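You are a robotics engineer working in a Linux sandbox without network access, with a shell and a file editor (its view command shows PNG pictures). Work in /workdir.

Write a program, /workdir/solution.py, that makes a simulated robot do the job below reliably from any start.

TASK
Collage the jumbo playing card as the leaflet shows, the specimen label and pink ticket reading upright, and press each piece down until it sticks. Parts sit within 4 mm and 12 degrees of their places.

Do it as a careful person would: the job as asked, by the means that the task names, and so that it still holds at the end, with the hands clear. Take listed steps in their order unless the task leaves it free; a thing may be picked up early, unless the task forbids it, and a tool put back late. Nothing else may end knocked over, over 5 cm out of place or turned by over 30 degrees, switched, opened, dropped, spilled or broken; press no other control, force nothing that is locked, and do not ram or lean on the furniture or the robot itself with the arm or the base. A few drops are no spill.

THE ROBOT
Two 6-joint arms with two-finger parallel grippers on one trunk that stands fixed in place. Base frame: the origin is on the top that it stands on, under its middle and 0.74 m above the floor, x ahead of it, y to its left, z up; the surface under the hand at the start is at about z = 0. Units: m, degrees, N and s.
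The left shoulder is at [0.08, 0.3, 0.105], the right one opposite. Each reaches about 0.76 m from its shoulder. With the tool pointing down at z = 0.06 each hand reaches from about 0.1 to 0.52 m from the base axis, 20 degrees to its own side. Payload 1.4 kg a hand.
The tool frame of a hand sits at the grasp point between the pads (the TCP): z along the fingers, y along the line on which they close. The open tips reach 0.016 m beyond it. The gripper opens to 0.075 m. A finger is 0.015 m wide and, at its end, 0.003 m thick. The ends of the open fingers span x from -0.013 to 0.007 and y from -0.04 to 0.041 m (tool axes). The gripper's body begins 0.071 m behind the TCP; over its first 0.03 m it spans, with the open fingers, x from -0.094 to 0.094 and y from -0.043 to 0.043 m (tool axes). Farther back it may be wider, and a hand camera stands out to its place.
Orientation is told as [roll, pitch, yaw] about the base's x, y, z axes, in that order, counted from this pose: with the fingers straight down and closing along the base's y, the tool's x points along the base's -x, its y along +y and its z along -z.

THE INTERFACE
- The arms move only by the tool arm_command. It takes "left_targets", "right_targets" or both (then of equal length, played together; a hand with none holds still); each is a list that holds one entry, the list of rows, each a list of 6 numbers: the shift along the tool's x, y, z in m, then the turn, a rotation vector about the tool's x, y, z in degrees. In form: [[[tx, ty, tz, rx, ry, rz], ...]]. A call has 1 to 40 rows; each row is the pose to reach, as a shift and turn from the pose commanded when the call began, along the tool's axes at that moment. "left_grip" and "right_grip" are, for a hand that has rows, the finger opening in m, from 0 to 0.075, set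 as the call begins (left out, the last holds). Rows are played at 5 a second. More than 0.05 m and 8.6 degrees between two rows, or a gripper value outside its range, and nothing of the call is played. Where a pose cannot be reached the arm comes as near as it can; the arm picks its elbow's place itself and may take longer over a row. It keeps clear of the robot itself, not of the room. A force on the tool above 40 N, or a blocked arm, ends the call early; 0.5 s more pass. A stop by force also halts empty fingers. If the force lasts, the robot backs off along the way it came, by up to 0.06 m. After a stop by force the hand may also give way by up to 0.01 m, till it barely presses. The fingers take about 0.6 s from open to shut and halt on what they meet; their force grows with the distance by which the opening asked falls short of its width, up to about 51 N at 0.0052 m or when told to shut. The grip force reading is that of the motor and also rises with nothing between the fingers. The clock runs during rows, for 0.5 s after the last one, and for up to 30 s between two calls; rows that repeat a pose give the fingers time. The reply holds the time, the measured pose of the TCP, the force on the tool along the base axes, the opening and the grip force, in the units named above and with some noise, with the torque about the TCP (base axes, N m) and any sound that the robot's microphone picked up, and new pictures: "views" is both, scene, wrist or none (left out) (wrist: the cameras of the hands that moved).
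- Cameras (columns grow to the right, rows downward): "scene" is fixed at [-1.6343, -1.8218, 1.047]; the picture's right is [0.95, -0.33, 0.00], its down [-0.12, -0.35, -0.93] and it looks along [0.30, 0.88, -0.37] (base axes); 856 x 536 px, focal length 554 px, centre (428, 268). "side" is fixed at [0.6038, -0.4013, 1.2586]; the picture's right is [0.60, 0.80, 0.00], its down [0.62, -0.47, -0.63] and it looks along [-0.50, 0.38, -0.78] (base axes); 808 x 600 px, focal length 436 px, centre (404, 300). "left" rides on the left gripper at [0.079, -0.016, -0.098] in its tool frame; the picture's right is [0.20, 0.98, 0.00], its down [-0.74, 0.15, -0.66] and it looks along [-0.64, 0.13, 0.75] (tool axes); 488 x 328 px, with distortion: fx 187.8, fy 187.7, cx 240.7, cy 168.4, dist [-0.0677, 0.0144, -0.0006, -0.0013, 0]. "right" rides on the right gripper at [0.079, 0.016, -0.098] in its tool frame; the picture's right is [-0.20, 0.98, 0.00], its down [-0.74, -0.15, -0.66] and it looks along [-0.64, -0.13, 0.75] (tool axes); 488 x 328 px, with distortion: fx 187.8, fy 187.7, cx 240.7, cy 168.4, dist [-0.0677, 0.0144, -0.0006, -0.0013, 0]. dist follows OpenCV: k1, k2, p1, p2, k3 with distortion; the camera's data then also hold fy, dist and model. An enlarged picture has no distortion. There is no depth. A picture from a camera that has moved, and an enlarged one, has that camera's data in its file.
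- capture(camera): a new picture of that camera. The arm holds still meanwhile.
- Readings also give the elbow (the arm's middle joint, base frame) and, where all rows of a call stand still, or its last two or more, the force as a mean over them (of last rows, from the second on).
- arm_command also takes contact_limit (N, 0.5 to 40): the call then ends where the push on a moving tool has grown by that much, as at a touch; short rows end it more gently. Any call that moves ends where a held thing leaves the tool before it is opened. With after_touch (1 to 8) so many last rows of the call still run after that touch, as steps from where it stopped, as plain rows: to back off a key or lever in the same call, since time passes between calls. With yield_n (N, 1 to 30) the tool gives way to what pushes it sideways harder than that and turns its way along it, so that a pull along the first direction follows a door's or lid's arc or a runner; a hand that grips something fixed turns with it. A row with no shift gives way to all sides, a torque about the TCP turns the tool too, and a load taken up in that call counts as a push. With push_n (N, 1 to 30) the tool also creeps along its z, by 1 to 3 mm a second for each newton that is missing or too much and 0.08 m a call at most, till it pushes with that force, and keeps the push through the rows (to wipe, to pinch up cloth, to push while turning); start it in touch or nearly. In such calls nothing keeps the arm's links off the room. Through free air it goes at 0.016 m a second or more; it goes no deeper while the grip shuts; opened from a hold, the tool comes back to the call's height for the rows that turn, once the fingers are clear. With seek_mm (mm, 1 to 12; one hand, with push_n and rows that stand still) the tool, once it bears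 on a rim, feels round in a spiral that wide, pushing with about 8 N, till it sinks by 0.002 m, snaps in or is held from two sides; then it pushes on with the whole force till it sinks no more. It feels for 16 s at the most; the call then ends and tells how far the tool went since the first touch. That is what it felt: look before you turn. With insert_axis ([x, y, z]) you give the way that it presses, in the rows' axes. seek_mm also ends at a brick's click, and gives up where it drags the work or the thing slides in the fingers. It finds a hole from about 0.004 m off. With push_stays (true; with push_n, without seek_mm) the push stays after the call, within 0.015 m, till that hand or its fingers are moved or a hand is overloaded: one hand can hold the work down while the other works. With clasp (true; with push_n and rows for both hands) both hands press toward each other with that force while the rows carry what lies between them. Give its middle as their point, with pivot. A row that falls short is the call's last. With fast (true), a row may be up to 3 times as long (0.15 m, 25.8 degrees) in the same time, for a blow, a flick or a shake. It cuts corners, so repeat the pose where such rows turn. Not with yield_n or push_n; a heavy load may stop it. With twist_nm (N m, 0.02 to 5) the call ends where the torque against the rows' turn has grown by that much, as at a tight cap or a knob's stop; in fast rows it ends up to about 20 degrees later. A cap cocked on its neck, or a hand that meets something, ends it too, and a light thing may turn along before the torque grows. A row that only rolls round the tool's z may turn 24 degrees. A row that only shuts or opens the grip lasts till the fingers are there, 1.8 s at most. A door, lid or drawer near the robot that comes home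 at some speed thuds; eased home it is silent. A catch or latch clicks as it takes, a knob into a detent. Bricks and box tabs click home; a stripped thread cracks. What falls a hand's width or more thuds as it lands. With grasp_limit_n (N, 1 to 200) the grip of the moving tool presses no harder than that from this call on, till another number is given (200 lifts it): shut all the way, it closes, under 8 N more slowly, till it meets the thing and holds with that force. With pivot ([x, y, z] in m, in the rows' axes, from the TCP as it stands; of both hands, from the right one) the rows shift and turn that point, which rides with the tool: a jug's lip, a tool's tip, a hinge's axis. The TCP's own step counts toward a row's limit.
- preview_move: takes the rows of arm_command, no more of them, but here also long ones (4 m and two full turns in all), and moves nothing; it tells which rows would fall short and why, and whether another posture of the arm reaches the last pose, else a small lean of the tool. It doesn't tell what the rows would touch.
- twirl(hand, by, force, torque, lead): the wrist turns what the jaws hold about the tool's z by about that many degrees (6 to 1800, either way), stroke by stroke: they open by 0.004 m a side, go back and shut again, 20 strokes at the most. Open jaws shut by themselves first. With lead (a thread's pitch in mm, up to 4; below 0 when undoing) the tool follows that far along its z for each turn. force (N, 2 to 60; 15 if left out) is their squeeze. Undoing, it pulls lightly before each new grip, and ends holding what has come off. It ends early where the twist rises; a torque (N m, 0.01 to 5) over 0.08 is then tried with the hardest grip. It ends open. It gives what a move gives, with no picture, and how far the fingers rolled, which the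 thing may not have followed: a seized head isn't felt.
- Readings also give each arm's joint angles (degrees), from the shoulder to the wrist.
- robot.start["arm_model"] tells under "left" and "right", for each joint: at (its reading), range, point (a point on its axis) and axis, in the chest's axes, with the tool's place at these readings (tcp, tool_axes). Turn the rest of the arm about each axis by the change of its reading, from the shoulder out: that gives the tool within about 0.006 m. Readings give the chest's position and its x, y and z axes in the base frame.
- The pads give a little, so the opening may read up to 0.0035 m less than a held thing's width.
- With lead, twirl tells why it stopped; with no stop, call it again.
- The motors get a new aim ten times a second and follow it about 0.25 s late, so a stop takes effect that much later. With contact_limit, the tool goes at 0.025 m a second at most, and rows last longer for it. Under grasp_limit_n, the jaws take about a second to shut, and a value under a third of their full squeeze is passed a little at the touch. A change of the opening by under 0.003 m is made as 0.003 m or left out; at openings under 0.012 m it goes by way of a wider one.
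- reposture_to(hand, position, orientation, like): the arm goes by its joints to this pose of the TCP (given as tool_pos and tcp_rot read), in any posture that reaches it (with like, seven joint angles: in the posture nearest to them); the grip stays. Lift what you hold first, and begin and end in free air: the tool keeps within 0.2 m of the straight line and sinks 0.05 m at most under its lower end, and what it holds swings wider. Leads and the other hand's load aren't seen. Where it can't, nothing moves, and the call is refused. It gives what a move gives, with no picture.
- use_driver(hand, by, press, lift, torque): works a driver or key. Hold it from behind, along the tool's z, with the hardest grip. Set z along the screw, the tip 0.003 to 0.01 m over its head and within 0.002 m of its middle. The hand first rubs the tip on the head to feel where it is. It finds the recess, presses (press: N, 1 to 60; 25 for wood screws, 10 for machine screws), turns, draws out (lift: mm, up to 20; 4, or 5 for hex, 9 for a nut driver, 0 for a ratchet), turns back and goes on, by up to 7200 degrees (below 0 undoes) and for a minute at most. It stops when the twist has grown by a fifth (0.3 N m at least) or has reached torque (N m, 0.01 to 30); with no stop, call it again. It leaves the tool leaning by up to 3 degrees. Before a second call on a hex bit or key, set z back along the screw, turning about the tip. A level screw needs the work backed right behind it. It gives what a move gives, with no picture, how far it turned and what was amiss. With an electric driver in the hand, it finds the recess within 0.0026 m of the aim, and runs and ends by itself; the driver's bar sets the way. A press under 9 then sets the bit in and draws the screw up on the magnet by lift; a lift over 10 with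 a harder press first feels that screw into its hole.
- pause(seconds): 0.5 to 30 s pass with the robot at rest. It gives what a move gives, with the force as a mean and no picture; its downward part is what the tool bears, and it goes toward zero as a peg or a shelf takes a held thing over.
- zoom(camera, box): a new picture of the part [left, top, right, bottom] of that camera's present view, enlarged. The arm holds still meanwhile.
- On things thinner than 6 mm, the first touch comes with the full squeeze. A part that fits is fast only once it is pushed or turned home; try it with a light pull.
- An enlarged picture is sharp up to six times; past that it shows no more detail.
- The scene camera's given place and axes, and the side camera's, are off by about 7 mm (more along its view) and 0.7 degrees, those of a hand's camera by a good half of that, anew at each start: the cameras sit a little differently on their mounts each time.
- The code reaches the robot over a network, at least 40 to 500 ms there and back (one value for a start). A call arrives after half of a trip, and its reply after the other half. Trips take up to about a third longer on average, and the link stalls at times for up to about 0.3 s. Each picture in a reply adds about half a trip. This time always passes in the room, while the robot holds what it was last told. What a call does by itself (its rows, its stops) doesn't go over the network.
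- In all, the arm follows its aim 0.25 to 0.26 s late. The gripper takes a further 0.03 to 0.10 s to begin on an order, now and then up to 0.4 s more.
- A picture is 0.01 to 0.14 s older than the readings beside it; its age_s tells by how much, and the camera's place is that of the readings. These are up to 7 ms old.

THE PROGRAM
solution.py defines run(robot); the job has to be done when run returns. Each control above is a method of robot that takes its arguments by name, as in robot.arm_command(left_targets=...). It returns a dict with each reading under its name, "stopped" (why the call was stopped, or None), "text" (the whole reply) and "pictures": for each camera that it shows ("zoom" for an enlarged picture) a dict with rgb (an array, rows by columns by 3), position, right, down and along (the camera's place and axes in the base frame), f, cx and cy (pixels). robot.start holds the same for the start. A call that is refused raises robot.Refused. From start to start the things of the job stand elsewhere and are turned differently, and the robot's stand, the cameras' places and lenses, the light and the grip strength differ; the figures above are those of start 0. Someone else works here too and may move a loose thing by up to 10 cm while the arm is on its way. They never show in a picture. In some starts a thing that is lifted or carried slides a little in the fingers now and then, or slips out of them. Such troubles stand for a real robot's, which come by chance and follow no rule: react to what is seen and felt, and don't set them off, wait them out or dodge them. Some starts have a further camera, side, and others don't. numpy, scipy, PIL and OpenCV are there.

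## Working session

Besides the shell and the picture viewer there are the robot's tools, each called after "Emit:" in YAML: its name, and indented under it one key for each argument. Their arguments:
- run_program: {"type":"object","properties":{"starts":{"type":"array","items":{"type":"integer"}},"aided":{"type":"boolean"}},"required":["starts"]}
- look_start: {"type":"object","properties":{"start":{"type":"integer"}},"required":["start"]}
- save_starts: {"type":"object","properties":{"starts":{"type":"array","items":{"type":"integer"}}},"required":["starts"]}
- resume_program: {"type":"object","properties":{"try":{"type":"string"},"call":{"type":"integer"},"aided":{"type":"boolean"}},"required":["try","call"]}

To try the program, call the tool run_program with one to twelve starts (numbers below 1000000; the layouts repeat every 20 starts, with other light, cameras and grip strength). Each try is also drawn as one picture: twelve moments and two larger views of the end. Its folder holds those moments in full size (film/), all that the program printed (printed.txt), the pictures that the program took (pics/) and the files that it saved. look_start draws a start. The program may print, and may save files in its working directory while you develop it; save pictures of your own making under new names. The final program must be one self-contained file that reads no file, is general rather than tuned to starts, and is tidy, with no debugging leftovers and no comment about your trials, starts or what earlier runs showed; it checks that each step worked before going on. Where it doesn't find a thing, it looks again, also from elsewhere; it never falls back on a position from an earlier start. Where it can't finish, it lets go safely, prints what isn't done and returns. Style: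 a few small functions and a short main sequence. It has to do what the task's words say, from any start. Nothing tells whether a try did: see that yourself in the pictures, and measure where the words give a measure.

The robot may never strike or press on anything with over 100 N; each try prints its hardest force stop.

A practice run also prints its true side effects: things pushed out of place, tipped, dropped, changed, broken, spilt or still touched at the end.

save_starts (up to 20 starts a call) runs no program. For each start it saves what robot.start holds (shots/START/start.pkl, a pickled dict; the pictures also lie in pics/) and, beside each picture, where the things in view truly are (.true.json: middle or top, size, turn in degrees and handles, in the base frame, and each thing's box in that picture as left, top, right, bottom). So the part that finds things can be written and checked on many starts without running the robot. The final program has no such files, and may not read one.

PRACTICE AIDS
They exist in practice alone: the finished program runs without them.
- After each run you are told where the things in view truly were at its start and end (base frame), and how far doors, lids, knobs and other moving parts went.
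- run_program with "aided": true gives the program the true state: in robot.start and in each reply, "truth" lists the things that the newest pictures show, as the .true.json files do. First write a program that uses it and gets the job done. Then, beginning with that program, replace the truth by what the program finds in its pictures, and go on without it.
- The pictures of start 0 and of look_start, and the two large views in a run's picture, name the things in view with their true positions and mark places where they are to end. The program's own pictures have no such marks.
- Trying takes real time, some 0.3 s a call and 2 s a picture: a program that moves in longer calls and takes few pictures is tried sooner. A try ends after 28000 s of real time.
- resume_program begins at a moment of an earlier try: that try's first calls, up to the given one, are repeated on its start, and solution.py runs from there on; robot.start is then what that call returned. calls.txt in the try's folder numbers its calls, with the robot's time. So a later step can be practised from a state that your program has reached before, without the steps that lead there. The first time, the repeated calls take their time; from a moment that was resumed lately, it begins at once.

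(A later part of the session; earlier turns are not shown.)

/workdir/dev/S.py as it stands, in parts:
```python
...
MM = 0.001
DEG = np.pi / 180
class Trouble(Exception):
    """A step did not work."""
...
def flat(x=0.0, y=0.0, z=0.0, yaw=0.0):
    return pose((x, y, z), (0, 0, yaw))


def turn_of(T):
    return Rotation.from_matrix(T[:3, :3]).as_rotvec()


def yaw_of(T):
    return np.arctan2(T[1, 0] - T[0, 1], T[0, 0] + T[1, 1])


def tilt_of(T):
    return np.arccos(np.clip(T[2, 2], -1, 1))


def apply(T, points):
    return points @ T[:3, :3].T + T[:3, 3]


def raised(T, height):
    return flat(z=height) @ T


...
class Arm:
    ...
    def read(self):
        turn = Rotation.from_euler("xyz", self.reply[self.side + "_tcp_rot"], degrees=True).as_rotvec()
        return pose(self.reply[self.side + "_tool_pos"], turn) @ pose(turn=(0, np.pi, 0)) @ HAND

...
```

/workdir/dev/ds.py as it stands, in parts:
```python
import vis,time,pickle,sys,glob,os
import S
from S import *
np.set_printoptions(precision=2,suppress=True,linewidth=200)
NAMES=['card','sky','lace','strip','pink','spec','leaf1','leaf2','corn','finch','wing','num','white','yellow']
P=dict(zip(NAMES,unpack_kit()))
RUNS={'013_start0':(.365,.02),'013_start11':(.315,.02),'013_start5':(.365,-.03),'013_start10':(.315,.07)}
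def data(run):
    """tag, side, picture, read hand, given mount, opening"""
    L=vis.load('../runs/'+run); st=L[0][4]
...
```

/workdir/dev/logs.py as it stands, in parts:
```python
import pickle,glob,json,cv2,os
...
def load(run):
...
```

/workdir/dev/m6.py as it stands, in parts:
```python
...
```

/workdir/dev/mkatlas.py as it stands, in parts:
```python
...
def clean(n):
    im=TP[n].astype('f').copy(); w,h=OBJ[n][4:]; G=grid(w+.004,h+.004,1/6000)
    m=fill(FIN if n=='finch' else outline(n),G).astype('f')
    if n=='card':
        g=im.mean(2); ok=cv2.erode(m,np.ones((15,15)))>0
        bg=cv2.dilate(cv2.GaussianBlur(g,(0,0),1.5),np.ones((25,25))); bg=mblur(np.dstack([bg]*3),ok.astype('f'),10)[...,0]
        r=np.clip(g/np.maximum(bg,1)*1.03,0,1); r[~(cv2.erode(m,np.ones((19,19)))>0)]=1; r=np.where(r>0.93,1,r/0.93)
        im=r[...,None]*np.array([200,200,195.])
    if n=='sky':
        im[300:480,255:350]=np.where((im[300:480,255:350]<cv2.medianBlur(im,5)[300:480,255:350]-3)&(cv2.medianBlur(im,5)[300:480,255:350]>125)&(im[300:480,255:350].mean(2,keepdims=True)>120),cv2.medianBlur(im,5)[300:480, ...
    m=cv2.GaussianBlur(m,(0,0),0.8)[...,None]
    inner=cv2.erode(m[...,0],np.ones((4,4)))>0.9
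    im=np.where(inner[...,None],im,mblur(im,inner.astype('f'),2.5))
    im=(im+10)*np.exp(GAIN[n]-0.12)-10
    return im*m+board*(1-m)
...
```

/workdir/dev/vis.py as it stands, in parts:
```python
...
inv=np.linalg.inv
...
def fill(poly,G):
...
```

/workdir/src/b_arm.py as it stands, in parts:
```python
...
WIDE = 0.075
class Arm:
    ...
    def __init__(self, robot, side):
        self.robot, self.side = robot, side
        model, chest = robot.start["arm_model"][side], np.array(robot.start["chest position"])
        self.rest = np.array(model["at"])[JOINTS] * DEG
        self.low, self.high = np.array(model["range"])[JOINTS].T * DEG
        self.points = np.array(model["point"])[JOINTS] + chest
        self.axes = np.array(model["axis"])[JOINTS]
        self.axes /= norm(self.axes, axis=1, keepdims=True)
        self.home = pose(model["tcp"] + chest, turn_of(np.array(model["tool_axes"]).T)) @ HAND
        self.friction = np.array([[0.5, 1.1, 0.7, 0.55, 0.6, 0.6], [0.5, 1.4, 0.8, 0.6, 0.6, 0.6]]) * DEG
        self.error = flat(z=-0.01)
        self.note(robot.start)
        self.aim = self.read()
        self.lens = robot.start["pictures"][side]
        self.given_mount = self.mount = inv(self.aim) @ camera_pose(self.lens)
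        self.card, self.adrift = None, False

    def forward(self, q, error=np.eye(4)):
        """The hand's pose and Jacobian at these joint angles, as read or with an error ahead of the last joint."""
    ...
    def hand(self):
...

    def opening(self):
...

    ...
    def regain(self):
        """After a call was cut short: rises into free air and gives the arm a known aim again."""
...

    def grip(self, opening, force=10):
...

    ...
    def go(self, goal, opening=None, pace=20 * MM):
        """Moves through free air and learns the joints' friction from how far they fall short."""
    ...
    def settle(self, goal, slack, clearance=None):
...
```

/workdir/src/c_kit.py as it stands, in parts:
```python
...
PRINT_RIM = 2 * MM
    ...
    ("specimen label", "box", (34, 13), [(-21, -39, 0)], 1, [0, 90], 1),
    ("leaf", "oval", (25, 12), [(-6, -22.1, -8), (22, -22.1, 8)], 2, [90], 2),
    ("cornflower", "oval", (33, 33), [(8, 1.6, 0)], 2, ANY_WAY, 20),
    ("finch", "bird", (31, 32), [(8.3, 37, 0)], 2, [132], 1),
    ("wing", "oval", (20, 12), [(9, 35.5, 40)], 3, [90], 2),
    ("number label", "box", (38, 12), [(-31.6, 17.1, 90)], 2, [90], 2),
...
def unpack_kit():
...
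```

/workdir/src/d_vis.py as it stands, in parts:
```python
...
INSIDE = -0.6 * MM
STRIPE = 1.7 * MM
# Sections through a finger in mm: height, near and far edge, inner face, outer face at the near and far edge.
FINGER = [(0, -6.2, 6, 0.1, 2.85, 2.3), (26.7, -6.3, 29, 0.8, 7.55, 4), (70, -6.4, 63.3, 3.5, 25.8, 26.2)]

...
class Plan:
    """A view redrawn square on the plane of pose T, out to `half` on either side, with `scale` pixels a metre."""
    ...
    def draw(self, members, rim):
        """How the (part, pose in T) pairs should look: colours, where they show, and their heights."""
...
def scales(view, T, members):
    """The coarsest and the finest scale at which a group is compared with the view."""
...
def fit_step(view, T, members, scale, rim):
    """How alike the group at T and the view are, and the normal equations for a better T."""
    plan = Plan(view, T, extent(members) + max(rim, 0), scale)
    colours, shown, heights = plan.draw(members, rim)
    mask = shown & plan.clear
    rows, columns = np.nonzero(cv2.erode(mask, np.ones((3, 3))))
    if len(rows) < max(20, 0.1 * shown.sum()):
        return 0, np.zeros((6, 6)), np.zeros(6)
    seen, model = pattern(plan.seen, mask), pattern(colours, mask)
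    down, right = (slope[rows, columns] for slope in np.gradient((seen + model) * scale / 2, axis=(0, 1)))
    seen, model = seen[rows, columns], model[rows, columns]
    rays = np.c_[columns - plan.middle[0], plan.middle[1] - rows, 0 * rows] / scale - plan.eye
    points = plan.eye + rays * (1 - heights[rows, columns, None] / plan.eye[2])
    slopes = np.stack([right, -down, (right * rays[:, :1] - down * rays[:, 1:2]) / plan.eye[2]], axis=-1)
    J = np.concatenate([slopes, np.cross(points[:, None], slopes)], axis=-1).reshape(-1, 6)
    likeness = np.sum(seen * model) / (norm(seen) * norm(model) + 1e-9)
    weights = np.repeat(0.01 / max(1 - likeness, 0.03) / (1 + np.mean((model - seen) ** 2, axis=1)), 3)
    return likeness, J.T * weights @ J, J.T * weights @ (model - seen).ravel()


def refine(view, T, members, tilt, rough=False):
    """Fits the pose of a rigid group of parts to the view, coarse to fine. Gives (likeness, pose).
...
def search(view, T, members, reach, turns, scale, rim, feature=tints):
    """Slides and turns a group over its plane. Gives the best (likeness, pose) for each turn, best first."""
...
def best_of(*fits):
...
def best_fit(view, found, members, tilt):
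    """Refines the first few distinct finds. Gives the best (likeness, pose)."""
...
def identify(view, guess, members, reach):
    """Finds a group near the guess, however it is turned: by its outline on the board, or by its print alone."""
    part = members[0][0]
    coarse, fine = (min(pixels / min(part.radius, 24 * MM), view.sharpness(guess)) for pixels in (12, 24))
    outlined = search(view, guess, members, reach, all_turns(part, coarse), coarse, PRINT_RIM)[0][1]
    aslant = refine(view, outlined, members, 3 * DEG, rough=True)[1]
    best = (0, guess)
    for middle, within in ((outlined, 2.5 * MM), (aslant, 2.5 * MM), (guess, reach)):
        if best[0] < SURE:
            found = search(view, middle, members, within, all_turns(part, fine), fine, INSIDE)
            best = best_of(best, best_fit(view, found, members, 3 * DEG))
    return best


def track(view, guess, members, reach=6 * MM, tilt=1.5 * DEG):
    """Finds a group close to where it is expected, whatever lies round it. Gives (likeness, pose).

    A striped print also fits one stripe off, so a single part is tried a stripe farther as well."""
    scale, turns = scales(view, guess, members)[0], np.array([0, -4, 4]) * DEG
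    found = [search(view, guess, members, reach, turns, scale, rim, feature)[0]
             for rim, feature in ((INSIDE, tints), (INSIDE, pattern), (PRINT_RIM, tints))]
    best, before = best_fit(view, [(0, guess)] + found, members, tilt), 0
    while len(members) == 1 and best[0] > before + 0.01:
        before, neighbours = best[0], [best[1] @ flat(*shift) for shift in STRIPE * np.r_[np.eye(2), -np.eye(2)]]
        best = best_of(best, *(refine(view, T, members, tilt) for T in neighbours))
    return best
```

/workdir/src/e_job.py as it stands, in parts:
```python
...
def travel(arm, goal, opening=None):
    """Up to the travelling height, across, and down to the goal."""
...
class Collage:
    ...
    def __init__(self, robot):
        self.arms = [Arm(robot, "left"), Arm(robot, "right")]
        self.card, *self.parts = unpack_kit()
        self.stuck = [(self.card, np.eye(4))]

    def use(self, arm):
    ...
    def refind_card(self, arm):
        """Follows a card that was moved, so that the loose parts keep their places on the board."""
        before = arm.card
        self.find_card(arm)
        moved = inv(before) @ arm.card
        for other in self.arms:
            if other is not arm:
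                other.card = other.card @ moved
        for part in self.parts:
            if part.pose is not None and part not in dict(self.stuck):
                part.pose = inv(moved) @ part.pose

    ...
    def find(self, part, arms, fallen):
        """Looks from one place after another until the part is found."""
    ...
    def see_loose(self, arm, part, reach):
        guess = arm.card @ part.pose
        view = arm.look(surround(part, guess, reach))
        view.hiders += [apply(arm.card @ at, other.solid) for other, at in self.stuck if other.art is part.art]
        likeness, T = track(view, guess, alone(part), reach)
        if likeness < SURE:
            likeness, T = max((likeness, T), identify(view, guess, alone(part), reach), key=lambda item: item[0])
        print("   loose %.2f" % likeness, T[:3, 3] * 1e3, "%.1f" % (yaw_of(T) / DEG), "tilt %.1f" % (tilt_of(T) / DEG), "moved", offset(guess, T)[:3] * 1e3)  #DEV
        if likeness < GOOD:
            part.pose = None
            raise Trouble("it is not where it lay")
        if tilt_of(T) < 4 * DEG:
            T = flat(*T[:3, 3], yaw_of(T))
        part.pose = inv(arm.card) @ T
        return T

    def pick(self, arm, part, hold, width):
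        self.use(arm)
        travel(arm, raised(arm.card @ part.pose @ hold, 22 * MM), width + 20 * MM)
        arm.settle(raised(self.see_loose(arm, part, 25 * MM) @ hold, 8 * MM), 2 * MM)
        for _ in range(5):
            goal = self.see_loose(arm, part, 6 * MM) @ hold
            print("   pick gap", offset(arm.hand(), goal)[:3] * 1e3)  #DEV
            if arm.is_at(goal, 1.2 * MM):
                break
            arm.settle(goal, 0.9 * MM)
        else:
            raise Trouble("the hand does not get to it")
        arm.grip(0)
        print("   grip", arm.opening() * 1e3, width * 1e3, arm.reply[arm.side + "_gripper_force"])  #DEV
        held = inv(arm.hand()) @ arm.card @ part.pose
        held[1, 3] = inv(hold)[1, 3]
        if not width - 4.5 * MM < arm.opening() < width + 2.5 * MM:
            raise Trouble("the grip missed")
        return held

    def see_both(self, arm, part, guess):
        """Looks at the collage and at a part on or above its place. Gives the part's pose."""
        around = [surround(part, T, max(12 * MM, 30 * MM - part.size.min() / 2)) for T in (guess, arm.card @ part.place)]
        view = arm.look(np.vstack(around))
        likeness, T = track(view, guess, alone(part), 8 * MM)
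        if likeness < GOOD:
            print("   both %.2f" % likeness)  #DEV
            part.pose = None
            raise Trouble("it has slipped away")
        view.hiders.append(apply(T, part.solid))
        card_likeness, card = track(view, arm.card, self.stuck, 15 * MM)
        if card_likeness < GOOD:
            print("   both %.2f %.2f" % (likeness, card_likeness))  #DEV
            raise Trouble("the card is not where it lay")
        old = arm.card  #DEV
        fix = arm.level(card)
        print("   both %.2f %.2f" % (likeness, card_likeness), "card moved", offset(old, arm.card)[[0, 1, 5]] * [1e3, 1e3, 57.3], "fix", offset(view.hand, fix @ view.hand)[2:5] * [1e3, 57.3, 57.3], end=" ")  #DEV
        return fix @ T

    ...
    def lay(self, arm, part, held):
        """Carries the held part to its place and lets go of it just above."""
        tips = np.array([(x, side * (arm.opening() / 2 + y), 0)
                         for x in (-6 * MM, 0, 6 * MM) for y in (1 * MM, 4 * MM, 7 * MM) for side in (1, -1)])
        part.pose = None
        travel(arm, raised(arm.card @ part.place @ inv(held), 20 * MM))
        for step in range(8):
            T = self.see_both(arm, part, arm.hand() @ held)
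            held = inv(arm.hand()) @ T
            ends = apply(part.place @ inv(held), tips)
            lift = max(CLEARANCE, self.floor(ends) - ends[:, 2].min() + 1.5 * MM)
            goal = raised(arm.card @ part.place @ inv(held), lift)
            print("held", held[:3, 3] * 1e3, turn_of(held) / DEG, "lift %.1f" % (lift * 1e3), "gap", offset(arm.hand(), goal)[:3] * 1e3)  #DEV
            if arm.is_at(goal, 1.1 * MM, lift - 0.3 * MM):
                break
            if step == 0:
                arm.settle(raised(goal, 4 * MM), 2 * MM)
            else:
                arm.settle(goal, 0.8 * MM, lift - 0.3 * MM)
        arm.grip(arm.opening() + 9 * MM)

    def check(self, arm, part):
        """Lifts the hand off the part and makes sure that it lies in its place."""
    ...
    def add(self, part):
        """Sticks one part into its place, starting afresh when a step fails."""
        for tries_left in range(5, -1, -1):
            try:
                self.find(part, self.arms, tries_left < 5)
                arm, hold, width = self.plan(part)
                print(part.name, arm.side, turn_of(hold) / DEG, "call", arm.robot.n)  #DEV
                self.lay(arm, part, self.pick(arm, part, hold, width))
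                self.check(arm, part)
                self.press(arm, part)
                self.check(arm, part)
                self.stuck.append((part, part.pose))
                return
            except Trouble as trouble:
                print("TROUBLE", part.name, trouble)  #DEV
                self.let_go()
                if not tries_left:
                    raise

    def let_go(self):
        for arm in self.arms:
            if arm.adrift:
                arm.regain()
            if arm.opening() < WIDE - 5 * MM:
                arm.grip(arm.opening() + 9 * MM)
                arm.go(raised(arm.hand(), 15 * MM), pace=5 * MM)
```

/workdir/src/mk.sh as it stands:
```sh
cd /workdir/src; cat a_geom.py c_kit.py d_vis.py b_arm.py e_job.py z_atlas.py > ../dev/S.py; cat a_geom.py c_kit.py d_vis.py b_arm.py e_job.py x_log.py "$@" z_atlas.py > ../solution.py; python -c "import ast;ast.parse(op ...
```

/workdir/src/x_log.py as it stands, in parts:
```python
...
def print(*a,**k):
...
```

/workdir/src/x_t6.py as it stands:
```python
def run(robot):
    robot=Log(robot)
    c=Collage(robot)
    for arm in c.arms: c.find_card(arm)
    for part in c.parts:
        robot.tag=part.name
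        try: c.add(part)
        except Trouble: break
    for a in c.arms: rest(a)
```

```bash
cd /workdir/dev; cat > m7.py <<'E'
from ds import *
allp=unpack_kit(); ims=[]
for f in ('trk12','trk00'):
  D=pickle.load(open(f+'.pkl','rb'))
  for k,rec in enumerate(D):
    n,v,guess,m=rec[:4]; mem=[(allp[i],a) for i,a in m]
    if mem[0][0].name!='leaf' or D[k+1][0]!=n or (inv(v.hand)@rec[-1][1])[2,3]>-0.005: continue
    v.rgb=v.rgb.astype('f'); l,T=track(v,guess,mem,8*MM); card=D[k+1][-1][1]; rel=inv(card)@T; e=apply(inv(card),v.camera[:3,3])
    p=e+(rel[:3,3]-e)*(e[2]-0.008)/(e[2]-rel[2,3]); T2=card@flat(*p,yaw_of(rel))
    print(f,n,'%.3f'%l,rel[:3,3]*1e3,turn_of(rel)/DEG,'eye',apply(inv(T2),v.camera[:3,3])*1e3)
    pl=Plan(v,T2,np.array([.015,.008]),12000); c,sh,_=pl.draw(mem,0.1*MM); ims.append(np.vstack([pl.seen,c]))
cv2.imwrite('/tmp/a.png',np.vstack([np.hstack(ims[i:i+4]) for i in range(0,8,4)])[...,::-1].clip(0,255).astype('uint8'))
E
python m7.py
```

```text
trk12 260 0.980 [ -7.99 -22.94   4.83] [ 0.3   1.85 -7.99] eye [ 77.35 -20.34 135.97]
trk12 267 0.980 [ -8.19 -22.93   4.72] [ 0.14  1.92 -8.01] eye [ 79.95 -19.1  130.99]
trk12 288 0.986 [ 22.56 -22.37   5.2 ] [0.39 1.32 7.96] eye [ 78.4  -18.04 135.34]
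trk12 295 0.984 [ 22.41 -22.34   5.08] [0.28 1.39 7.99] eye [ 80.27 -19.   132.27]
trk00 224 0.976 [ -5.98 -22.93   7.44] [ 0.16  0.19 -8.11] eye [ 86.39 -19.71 116.63]
trk00 231 0.975 [ -5.81 -22.99   7.65] [ 0.18  0.1  -8.14] eye [ 76.77 -21.11 122.91]
trk00 258 0.982 [ 22.51 -21.98   7.65] [0.2  0.04 7.66] eye [ 76.03 -19.06 127.03]
trk00 265 0.981 [ 22.64 -21.99   7.87] [ 0.47 -0.04  7.65] eye [ 75.97 -19.7  125.2 ]
```

View /tmp/a.png

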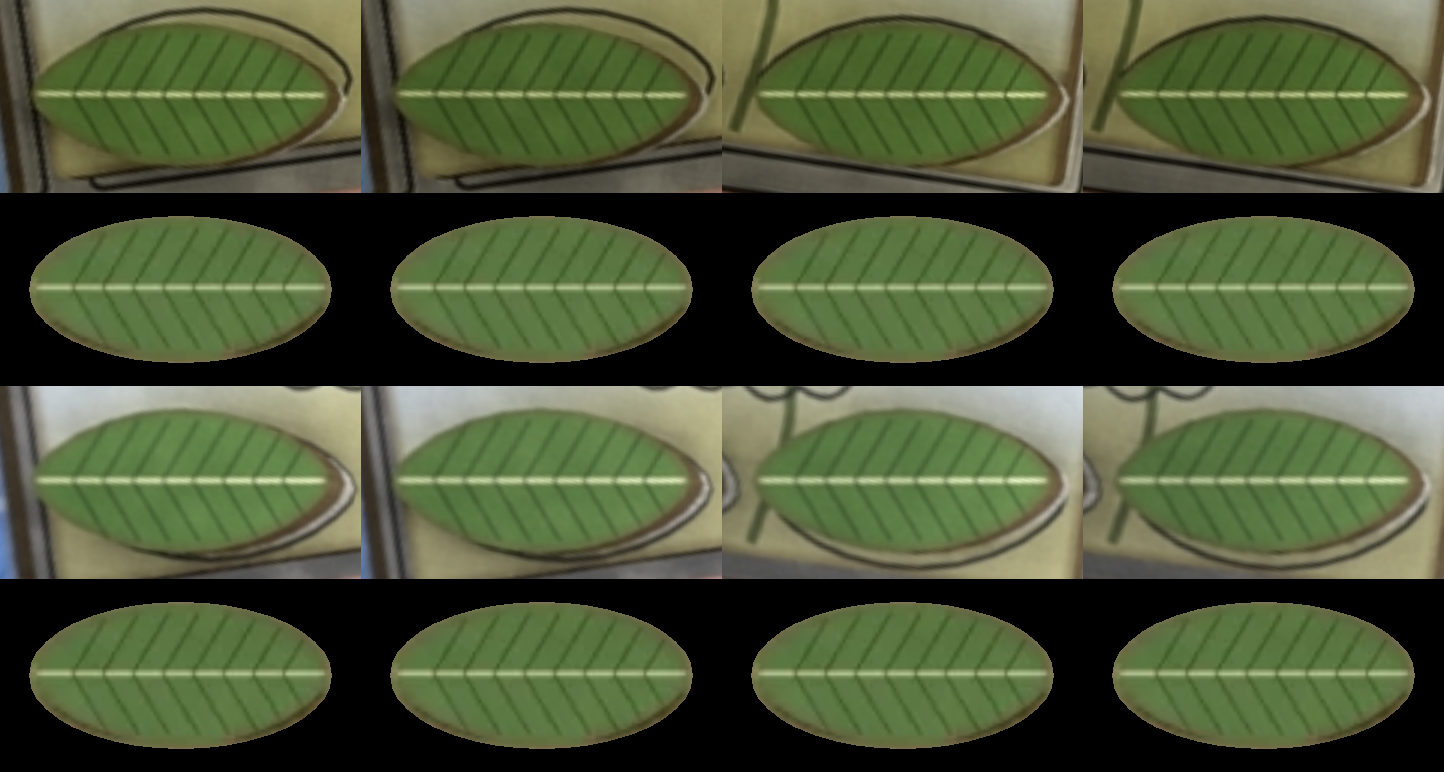

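```bash
cd /workdir/dev; cat > m8.py <<'E'
from ds import *
TP,FIN=pickle.load(open('tp8.pkl','rb')); cells=[]
for n,e in (('leaf2',0.75),('wing',0.75),('white',0.5),('corn',.5),('yellow',.5)):
    a=cv2.resize(TP[n].astype('f'),None,fx=3,fy=3,interpolation=cv2.INTER_CUBIC).clip(0,255).astype('uint8').copy(); c=(np.array(a.shape[1::-1])-1)/2
    t=np.linspace(0,2*np.pi,80); 
    for ee,col in ((e,(255,0,0)),):
        p=np.c_[np.cos(t),np.sin(t)*abs(np.sin(t))**(2*ee-1)]*P[n].size/2*18000+c
        cv2.polylines(a,[p.round().astype('int32')],True,col,1)
    cells.append(a)
rows=[cells[:2]+cells[4:],cells[2:4]]
rows=[np.hstack([np.pad(c,((0,max(map(len,r))-len(c)),(0,0),(0,0))) for c in r]) for r in rows]; W=max(r.shape[1] for r in rows)
cv2.imwrite('/tmp/a.png',np.vstack([np.pad(r,((0,0),(0,W-r.shape[1]),(0,0))) for r in rows])[...,::-1])
E
python m8.py; grep -n "def outline" -A8 vis.py
```

```text
59:def outline(n,step=200):
60-    w,h=OBJ[n][4:]; t=np.linspace(0,2*np.pi,step,endpoint=False)
61-    if n in('corn','white','yellow','leaf1','leaf2','wing'): return np.c_[w/2*np.cos(t),h/2*np.sin(t)]
62-    r={'card':.005,'spec':.0025,'num':.003,'pink':.001}.get(n,.0002)
63-    return np.c_[np.sign(np.cos(t+1e-9))*(w/2-r)+r*np.cos(t),np.sign(np.sin(t+1e-9))*(h/2-r)+r*np.sin(t)]
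64-def fill(poly,G):
65-    res=G[0,1,0]-G[0,0,0]; m=np.zeros(G.shape[:2],np.uint8)
66-    cv2.fillPoly(m,[np.round(np.c_[poly[:,0]-G[0,0,0],G[0,0,1]-poly[:,1]]/res*16).astype(np.int32)],1,shift=4); return m>0
```

View /tmp/a.png

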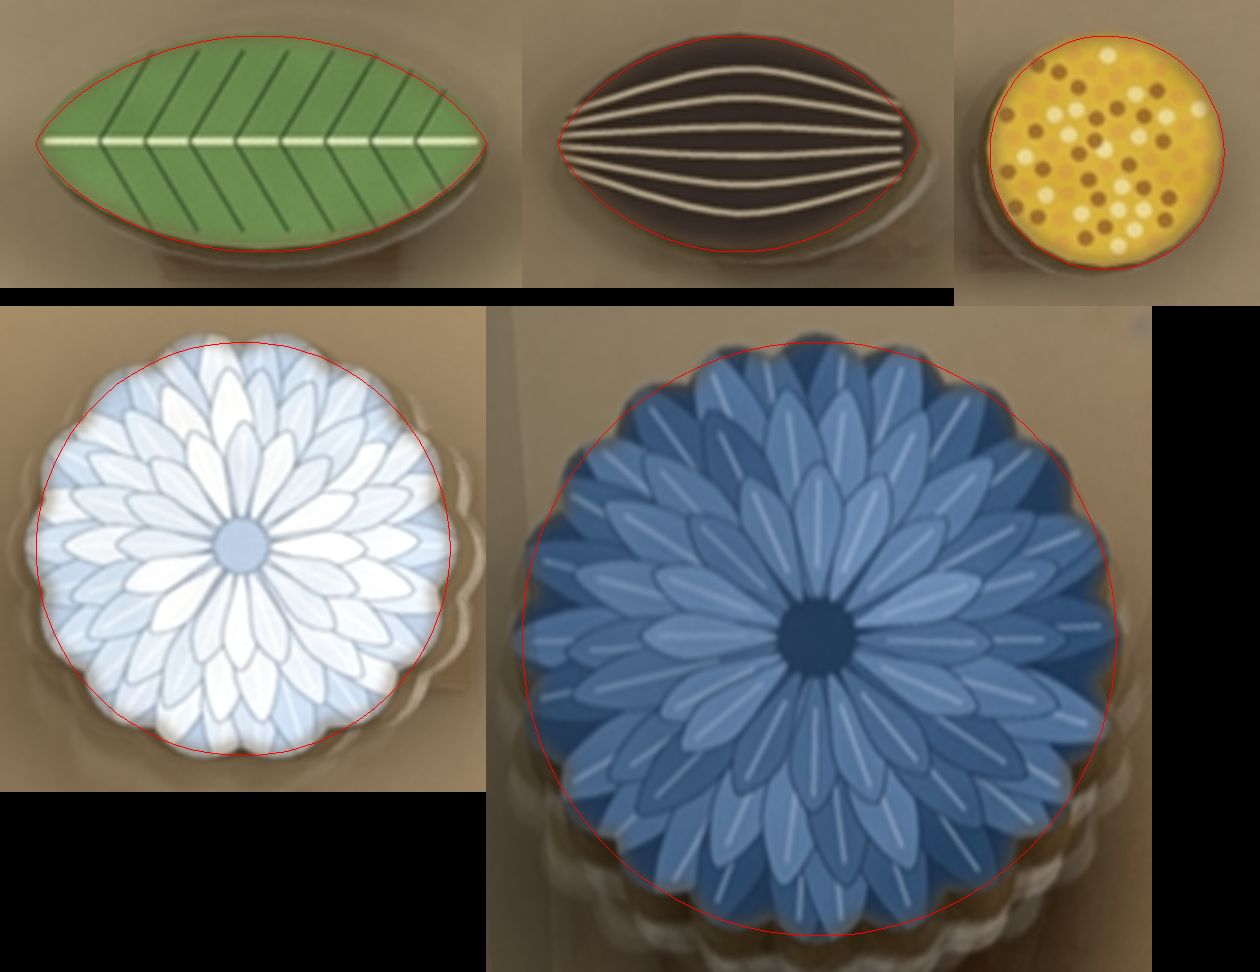

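```bash
cd /workdir/dev; sed -i "s/^    if n in('corn','white','yellow','leaf1','leaf2','wing'): return/    if n in('leaf1','leaf2','wing'): return np.c_[w\/2*np.cos(t),h\/2*np.sin(t)*abs(np.sin(t))**.45]\n    if n in('corn','white','yellow'): return/" vis.py; python mkatlas.py tp8.pkl; cd ../src; python - <<'E'
s=open('c_kit.py').read()
s=s.replace('("leaf", "oval"','("leaf", "almond"').replace('("wing", "oval"','("wing", "almond"').replace('"oval"','"round"')
s=s.replace('''                   "bird":''','''                   "almond": np.c_[np.cos(around), np.sin(around) * abs(np.sin(around)) ** 0.45] * self.size / 2,
                   "bird":''')
open('c_kit.py','w').write(s)
E
sh mk.sh x_t6.py; cd ../dev; echo; python m6.py trk12 | grep -E "leaf|wing" > /tmp/o1 & python m6.py trk00 | grep -E "leaf|wing" > /tmp/o2; wait; cat /tmp/o1 /tmp/o2; python m7.py
```

```text
card (384, 267, 3) 15; sky (264, 180, 3) 30; lace (48, 252, 3) 24; strip (219, 57, 3) 14; pink (51, 90, 3) 6; spec (51, 114, 3) 7; leaf2 (64, 116, 3) 9; corn (111, 111, 3) 17; finch (108, 105, 3) 10; wing (64, 96, 3) 8; num (48, 126, 3) 6; white (108, 108, 3) 18; yellow (68, 68, 3) 7; 
leaf            old 0.89 0.95 new 0.95 0.98 dz [-3.66 -3.91 -3.34 -3.48] held [1.6 1.7 0.7 0.9 2.2 1.4 1.1]
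wing            old 0.59 0.96 new 0.98 0.98 dz [] held [3.6 3.5]
leaf            old 0.89 0.95 new 0.94 0.97 dz [-1.39 -1.31 -0.95 -0.89] held [3.2 0.8 1.3 0.8 3.6 2.5 2.1]
wing            old 0.91 0.97 new 0.97 0.98 dz [-0.24 -0.33] held [7.  6.8 7. ]
trk12 260 0.980 [ -8.27 -22.83   4.34] [ 0.34  2.14 -7.95] eye [ 77.34 -20.39 135.97]
trk12 267 0.979 [ -8.57 -22.78   4.09] [ 0.11  2.27 -7.97] eye [ 79.94 -19.17 130.99]
trk12 288 0.985 [ 22.23 -22.34   4.66] [0.35 1.62 8.01] eye [ 78.4  -18.1  135.34]
trk12 295 0.984 [ 22.05 -22.31   4.52] [0.28 1.69 8.04] eye [ 80.26 -19.08 132.27]
trk00 224 0.976 [ -6.58 -22.7    6.61] [ 0.13  0.65 -8.04] eye [ 86.38 -19.82 116.63]
trk00 231 0.975 [ -6.39 -22.74   6.69] [ 0.09  0.72 -8.03] eye [ 76.74 -21.26 122.91]
trk00 258 0.981 [ 22.13 -21.93   7.05] [0.19 0.43 7.73] eye [ 76.02 -19.15 127.03]
trk00 265 0.980 [ 22.15 -21.93   7.11] [0.53 0.46 7.73] eye [ 75.96 -19.81 125.2 ]
```

```bash
cd /workdir/src; python - <<'E'
s=open('d_vis.py').read()
s=s.replace('''    down, right = (slope[rows, columns] for slope in np.gradient((seen + model) * scale / 2, axis=(0, 1)))
''','''    slopes = np.gradient((seen + model) * scale / 2, axis=(0, 1))
    blurs = np.stack([np.gradient(slopes[a], axis=b)[rows, columns].ravel() for a, b in ((0, 0), (0, 1), (1, 1))], 1)
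    down, right = (slope[rows, columns] for slope in slopes)
''').replace('''    return likeness, J.T * weights @ J, J.T''','''    J -= blurs @ np.linalg.lstsq(blurs, J, rcond=None)[0]
    return likeness, J.T * weights @ J, J.T''')
open('d_vis.py','w').write(s)
E
sh mk.sh x_t6.py; cd ../dev; python m6.py trk12 > /tmp/o1 & python m6.py trk00  > /tmp/o2; wait; cat /tmp/o1 /tmp/o2; python m7.py
```

```text
sky panel       old 0.96 0.96 new 0.96 0.96 dz [-0.2  -0.15] held [4. 4. 4. 4.]
lace border     old 0.96 0.96 new 0.96 0.96 dz [-0.37 -0.55] held [3.  3.  3.1]
script strip    old 0.93 0.97 new 0.93 0.97 dz [-0.38 -0.4 ] held [2.9 2.7 2.9 2.9]
pink ticket     old 0.98 0.98 new 0.98 0.98 dz [-0.66 -0.7 ] held [4.  4.  4.1]
specimen label  old 0.97 0.98 new 0.97 0.98 dz [0.13 0.08] held [2.2 2.2 2.2]
leaf            old 0.89 0.95 new 0.95 0.98 dz [-4.26 -3.29 -2.75 -2.86] held [1.  1.5 1.3 1.5 0.4 0.9 1.7 1.5]
cornflower      old 0.95 0.96 new 0.96 0.97 dz [0.05 0.05] held [4.6 4.6 4.5]
finch           old 0.95 0.96 new 0.96 0.97 dz [0.39 0.35] held [3.8 3.6 3.8]
wing            old 0.59 0.96 new 0.98 0.98 dz [] held [3.6 3.5]
sky panel       old 0.96 0.97 new 0.96 0.97 dz [-0.1  -0.09] held [2.4 2.5 2.5]
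lace border     old 0.96 0.96 new 0.96 0.96 dz [-0.17 -0.18] held [4.7 4.7 4.7]
script strip    old 0.89 0.97 new 0.9 0.97 dz [-0.17 -0.28] held [2.8 2.8 2.7]
pink ticket     old 0.97 0.98 new 0.97 0.98 dz [-0.14 -0.07] held [2.9 2.9 2.8]
specimen label  old 0.96 0.97 new 0.96 0.97 dz [0.33 0.29] held [2.8 2.8 2.9]
leaf            old 0.89 0.95 new 0.94 0.97 dz [-0.61 -0.53 -0.35 -0.1 ] held [3.3 1.8 2.4 1.7 3.8 2.7 2.6]
cornflower      old 0.96 0.97 new 0.97 0.98 dz [0.13 0.15] held [3.  3.1 3. ]
finch           old 0.95 0.96 new 0.96 0.96 dz [0.27 0.26] held [2.2 2.2 2.2]
wing            old 0.91 0.97 new 0.97 0.98 dz [-0.26 -0.39] held [6.8 6.6 6.8]
number label    old 0.94 0.96 new 0.94 0.97 dz [-0.19 -0.27] held [3.2 3.2 3.1]
white flower    old 0.83 0.9 new 0.91 0.96 dz [ 0.07 -0.1 ] held [3.7 3.6 3.5]
yellow centre   old 0.87 0.89 new 0.92 0.93 dz [-0.15 -0.16] held [2.7 3.1 2.8]
trk12 260 0.980 [ -8.59 -22.69   3.74] [ 0.34  2.65 -7.88] eye [ 77.32 -20.49 135.97]
trk12 267 0.979 [ -8.2  -22.92   4.71] [ 0.19  1.81 -8.03] eye [ 79.96 -19.08 130.99]
trk12 288 0.985 [ 22.59 -22.37   5.25] [0.47 1.2  7.95] eye [ 78.41 -18.02 135.34]
trk12 295 0.984 [ 22.45 -22.35   5.14] [0.39 1.26 7.98] eye [ 80.27 -18.99 132.27]
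trk00 224 0.976 [ -6.02 -22.91   7.39] [ 0.21  0.14 -8.12] eye [ 86.4  -19.69 116.63]
trk00 231 0.975 [ -5.93 -22.94   7.47] [ 0.19  0.13 -8.14] eye [ 76.77 -21.12 122.91]
trk00 258 0.981 [ 22.5  -21.97   7.65] [ 0.33 -0.02  7.66] eye [ 76.04 -19.06 127.03]
trk00 265 0.980 [ 22.65 -21.99   7.9 ] [ 0.72 -0.13  7.64] eye [ 75.98 -19.69 125.2 ]
```

```bash
cd /workdir/src; python - <<'E'
s=open('d_vis.py').read()
s=s.replace('''    slopes = np.gradient((seen + model) * scale / 2, axis=(0, 1))
    blurs = np.stack([np.gradient(slopes[a], axis=b)[rows, columns].ravel() for a, b in ((0, 0), (0, 1), (1, 1))], 1)
    down, right = (slope[rows, columns] for slope in slopes)
''','''    down, right = (slope[rows, columns] for slope in np.gradient((seen + model) * scale / 2, axis=(0, 1)))
''').replace('''    J -= blurs @ np.linalg.lstsq(blurs, J, rcond=None)[0]
''','')
open('d_vis.py','w').write(s)
E
sh mk.sh x_t6.py; cd ../dev; cat > m9.py <<'E'
from ds import *
allp=unpack_kit()
for f in ('trk12','trk00'):
  D=pickle.load(open(f+'.pkl','rb'))
  for k,rec in enumerate(D):
    n,v,guess,m=rec[:4]; mem=[(allp[i],a) for i,a in m]
    if m[0][0]==0 or D[k+1][0]!=n or (inv(v.hand)@rec[-1][1])[2,3]>-0.005 or k+3<len(D) and D[k+2][3][0][0]==m[0][0]: continue
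    v.rgb=v.rgb.astype('f'); l,T=track(v,guess,mem,8*MM); card=D[k+1][-1][1]; rel=inv(card)@T; e=apply(inv(card),v.camera[:3,3]); z=mem[0][0].place[2,3]
    p=e+(rel[:3,3]-e)*(e[2]-z)/(e[2]-rel[2,3]); T2=card@flat(*p,yaw_of(rel))
    _,M,_=fit_step(v,T,mem,scales(v,T,mem)[1],INSIDE); sd=np.sqrt(np.diag(inv(M)))*[1e3,1e3,1e3,57,57,57]
    out=[]
    for tilt in (0.02,0.1,0.3,1.5):
        l2,T3=refine(v,T2,mem,tilt*DEG); r=inv(T2)@T3; out.append('%.3f %5.2f %5.2f'%(l2,r[2,3]*1e3,tilt_of(r)/DEG))
    print('%-8s'%mem[0][0].name[:8],'sd',sd[2:5],' | '.join(out))
E
python m9.py
```

```text
sky pane sd [0.03 0.03 0.04] 0.964 -0.18  0.04 | 0.965 -0.16  0.16 | 0.965 -0.15  0.18 | 0.965 -0.15  0.18
lace bor sd [0.26 0.5  0.18] 0.958  0.08  0.01 | 0.960 -0.08  0.13 | 0.961 -0.44  0.41 | 0.961 -0.60  0.60
script s sd [0.22 0.16 0.33] 0.977 -0.20  0.00 | 0.978 -0.30  0.08 | 0.978 -0.48  0.26 | 0.978 -0.55  0.38
pink tic sd [0.4  0.62 0.97] 0.986 -0.53  0.00 | 0.986 -0.53  0.02 | 0.986 -0.57  0.16 | 0.986 -0.71  0.68
specimen sd [0.28 0.42 0.78] 0.980 -0.06  0.00 | 0.980 -0.06  0.02 | 0.980 -0.05  0.12 | 0.980  0.05  0.59
leaf     sd [1.57 0.78 1.19] 0.979 -0.96  0.00 | 0.979 -0.99  0.03 | 0.979 -1.23  0.22 | 0.979 -4.00  2.33
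leaf     sd [1.58 0.76 1.17] 0.984 -1.27  0.00 | 0.984 -1.30  0.03 | 0.984 -1.50  0.21 | 0.984 -3.56  1.76
cornflow sd [0.23 0.16 0.17] 0.977  0.25  0.00 | 0.977  0.20  0.07 | 0.977  0.11  0.21 | 0.977  0.07  0.26
finch    sd [0.37 0.46 0.5 ] 0.975  0.41  0.00 | 0.975  0.41  0.02 | 0.975  0.39  0.12 | 0.975  0.33  0.51Traceback (most recent call last):
  File "/workdir/dev/m9.py", line 7, in <module>
    if m[0][0]==0 or D[k+1][0]!=n or (inv(v.hand)@rec[-1][1])[2,3]>-0.005 or k+3<len(D) and D[k+2][3][0][0]==m[0][0]: continue
                     ~^^^^^
IndexError: list index out of range
```

```bash
cd /workdir/src; python - <<'E'
s=open('d_vis.py').read()
a=s.index('def track(')
s=s[:a]+'''def track(view, guess, members, reach):
    """Finds a group close to where it is expected, whatever lies round it. Gives (likeness, pose).

    It keeps its tilt unless another fits clearly better. A striped print is also tried one stripe farther."""
    scale, turns = scales(view, guess, members)[0], np.array([0, -4, 4]) * DEG
    found = [search(view, guess, members, reach, turns, scale, rim, feature)[0]
             for rim, feature in ((INSIDE, tints), (INSIDE, pattern), (PRINT_RIM, tints))]
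    hops = STRIPE * np.r_[np.eye(2), -np.eye(2)] if members[0][0].radius < 25 * MM else []
    best = best_fit(view, [(0, guess)] + found, members, STIFF)
    while True:
        rival = best_of(refine(view, best[1], members, LIMP),
                        *(refine(view, best[1] @ flat(*hop), members, STIFF) for hop in hops))
        if rival[0] < best[0] + 0.004:
            return best
        best = rival
'''
s=s.replace('3 * DEG, rough','LIMP, rough').replace('members, 3 * DEG))','members, LIMP))').replace('STRIPE = 1.7 * MM\n','STRIPE = 1.7 * MM\nSTIFF, LIMP = 0.3 * DEG, 4 * DEG\n')
open('d_vis.py','w').write(s)
s=open('../dev/mkatlas.py').read()
s=s.replace("    m=fill(FIN","    if n=='leaf2': im=cv2.warpAffine(im,cv2.getRotationMatrix2D(tuple((np.array(im.shape[1::-1])-1)/2),0,0.994),im.shape[1::-1],flags=cv2.INTER_CUBIC,borderMode=cv2.BORDER_REPLICATE)\n    m=fill(FIN")
open('../dev/mkatlas.py','w').write(s)
E
cd ../dev; python mkatlas.py tp8.pkl >/dev/null; cd ../src; sh mk.sh x_t6.py; cd ../dev; python m6.py trk12 > /tmp/o1 & python m6.py trk00  > /tmp/o2; wait; cat /tmp/o1 /tmp/o2
```

```text
sky panel       old 0.96 0.96 new 0.96 0.96 dz [-0.2  -0.15] held [4. 4. 4. 4.]
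lace border     old 0.96 0.96 new 0.96 0.96 dz [-0.27 -0.46] held [2.8 2.9 3. ]
script strip    old 0.93 0.97 new 0.93 0.97 dz [-0.36 -0.48] held [2.9 2.8 2.8 2.9]
pink ticket     old 0.98 0.98 new 0.98 0.98 dz [-0.57 -0.56] held [4.  3.9 3.9]
specimen label  old 0.97 0.98 new 0.97 0.98 dz [-0.03 -0.04] held [2.2 2.2 2.2]
leaf            old 0.89 0.95 new 0.95 0.98 dz [-0.34 -0.1  -0.44 -0.41] held [5.1 4.2 3.9 3.8 3.4 5.2 4.5 4.5]
cornflower      old 0.95 0.96 new 0.96 0.97 dz [0.1  0.12] held [4.7 4.7 4.6]
finch           old 0.95 0.96 new 0.96 0.97 dz [0.38 0.44] held [4.2 3.8 3.8]
wing            old 0.59 0.96 new 0.98 0.98 dz [] held [3.8 3.9]
sky panel       old 0.96 0.97 new 0.96 0.97 dz [-0.1  -0.09] held [2.4 2.5 2.5]
lace border     old 0.96 0.96 new 0.96 0.96 dz [-0.14 -0.14] held [4.5 4.6 4.6]
script strip    old 0.89 0.97 new 0.9 0.97 dz [-0.27 -0.29] held [2.8 2.8 2.8]
pink ticket     old 0.97 0.98 new 0.97 0.98 dz [-0.18 -0.16] held [2.9 2.8 2.7]
specimen label  old 0.96 0.97 new 0.96 0.97 dz [0.13 0.15] held [2.8 2.8 2.8]
leaf            old 0.89 0.95 new 0.94 0.97 dz [0.39 0.46 0.63 0.58] held [3.6 3.  2.6 2.3 4.4 4.4 3.9]
cornflower      old 0.96 0.97 new 0.97 0.98 dz [0.2  0.22] held [3.1 3.1 3.1]
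finch           old 0.95 0.96 new 0.96 0.96 dz [0.3  0.39] held [2.4 2.2 2.2]
wing            old 0.91 0.97 new 0.96 0.98 dz [-0.12 -0.18] held [7.  7.5 7.7]
number label    old 0.94 0.96 new 0.94 0.97 dz [-0.17 -0.21] held [2.5 2.8 3.1]
white flower    old 0.83 0.9 new 0.91 0.96 dz [ 0.1  -0.02] held [3.8 3.5 3.4]
yellow centre   old 0.87 0.89 new 0.92 0.93 dz [0.18 0.21] held [3.3 3.2 2.9]
```

```bash
cd /workdir/src; python - <<'E'
s=open('e_job.py').read()
s=s.replace('''        arm.grip(0)
        print("   grip"''','''        arm.grip(0)
        arm.taken_at = arm.q
        print("   grip"''')
s=s.replace('''            print("   both %.2f" % likeness)  #DEV
            part.pose = None
            raise Trouble("it has slipped away")''','''            print("   both %.2f" % likeness)  #DEV
            raise Trouble("it is not where it should be")''')
s=s.replace('''            raise Trouble("the card is not where it lay")''','''            self.card_lost = True
            raise Trouble("the card is not where it lay")''')
s=s.replace('''        part.pose = None
        travel(arm, raised(arm.card @ part.place''','''        travel(arm, raised(arm.card @ part.place''')
s=s.replace('''        arm.grip(arm.opening() + 9 * MM)

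    def check''','''        arm.taken_at = part.pose = None
        arm.grip(arm.opening() + 9 * MM)

    def check''')
s=s.replace('''        self.stuck = [(self.card, np.eye(4))]
''','''        self.stuck, self.card_lost = [(self.card, np.eye(4))], False
''')
s=s.replace('''            try:
                self.find(part''','''            try:
                if self.card_lost:
                    self.refind_card(self.arms[tries_left % 2])
                self.find(part''')
s=s.replace('''        moved = inv(before) @ arm.card
''','''        moved, self.card_lost = inv(before) @ arm.card, False
''')
a=s.index('    def let_go(')
s=s[:a]+'''    def let_go(self, part):
        """Frees the hands. A part that is still held goes back to where it was taken."""
        for arm in self.arms:
            if arm.adrift:
                arm.regain()
            if arm.taken_at is not None and arm.opening() > 6 * MM:
                back = arm.forward(arm.taken_at, arm.error)[0]
                travel(arm, raised(back, 9 * MM))
                arm.settle(raised(back, 2.5 * MM), 1 * MM, 2 * MM)
            elif arm.taken_at is not None:
                part.pose = None
            arm.taken_at = None
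            if arm.opening() < WIDE - 5 * MM:
                arm.grip(arm.opening() + 9 * MM)
                arm.go(raised(arm.hand(), 15 * MM), pace=5 * MM)
'''
s=s.replace("self.let_go()","self.let_go(part)")
open('e_job.py','w').write(s)
s=open('b_arm.py').read()
s=s.replace("self.card, self.adrift = None, False","self.card, self.taken_at, self.adrift = None, None, False")
open('b_arm.py','w').write(s)
E
sh mk.sh x_t6.py
```

```text
(no output)
```

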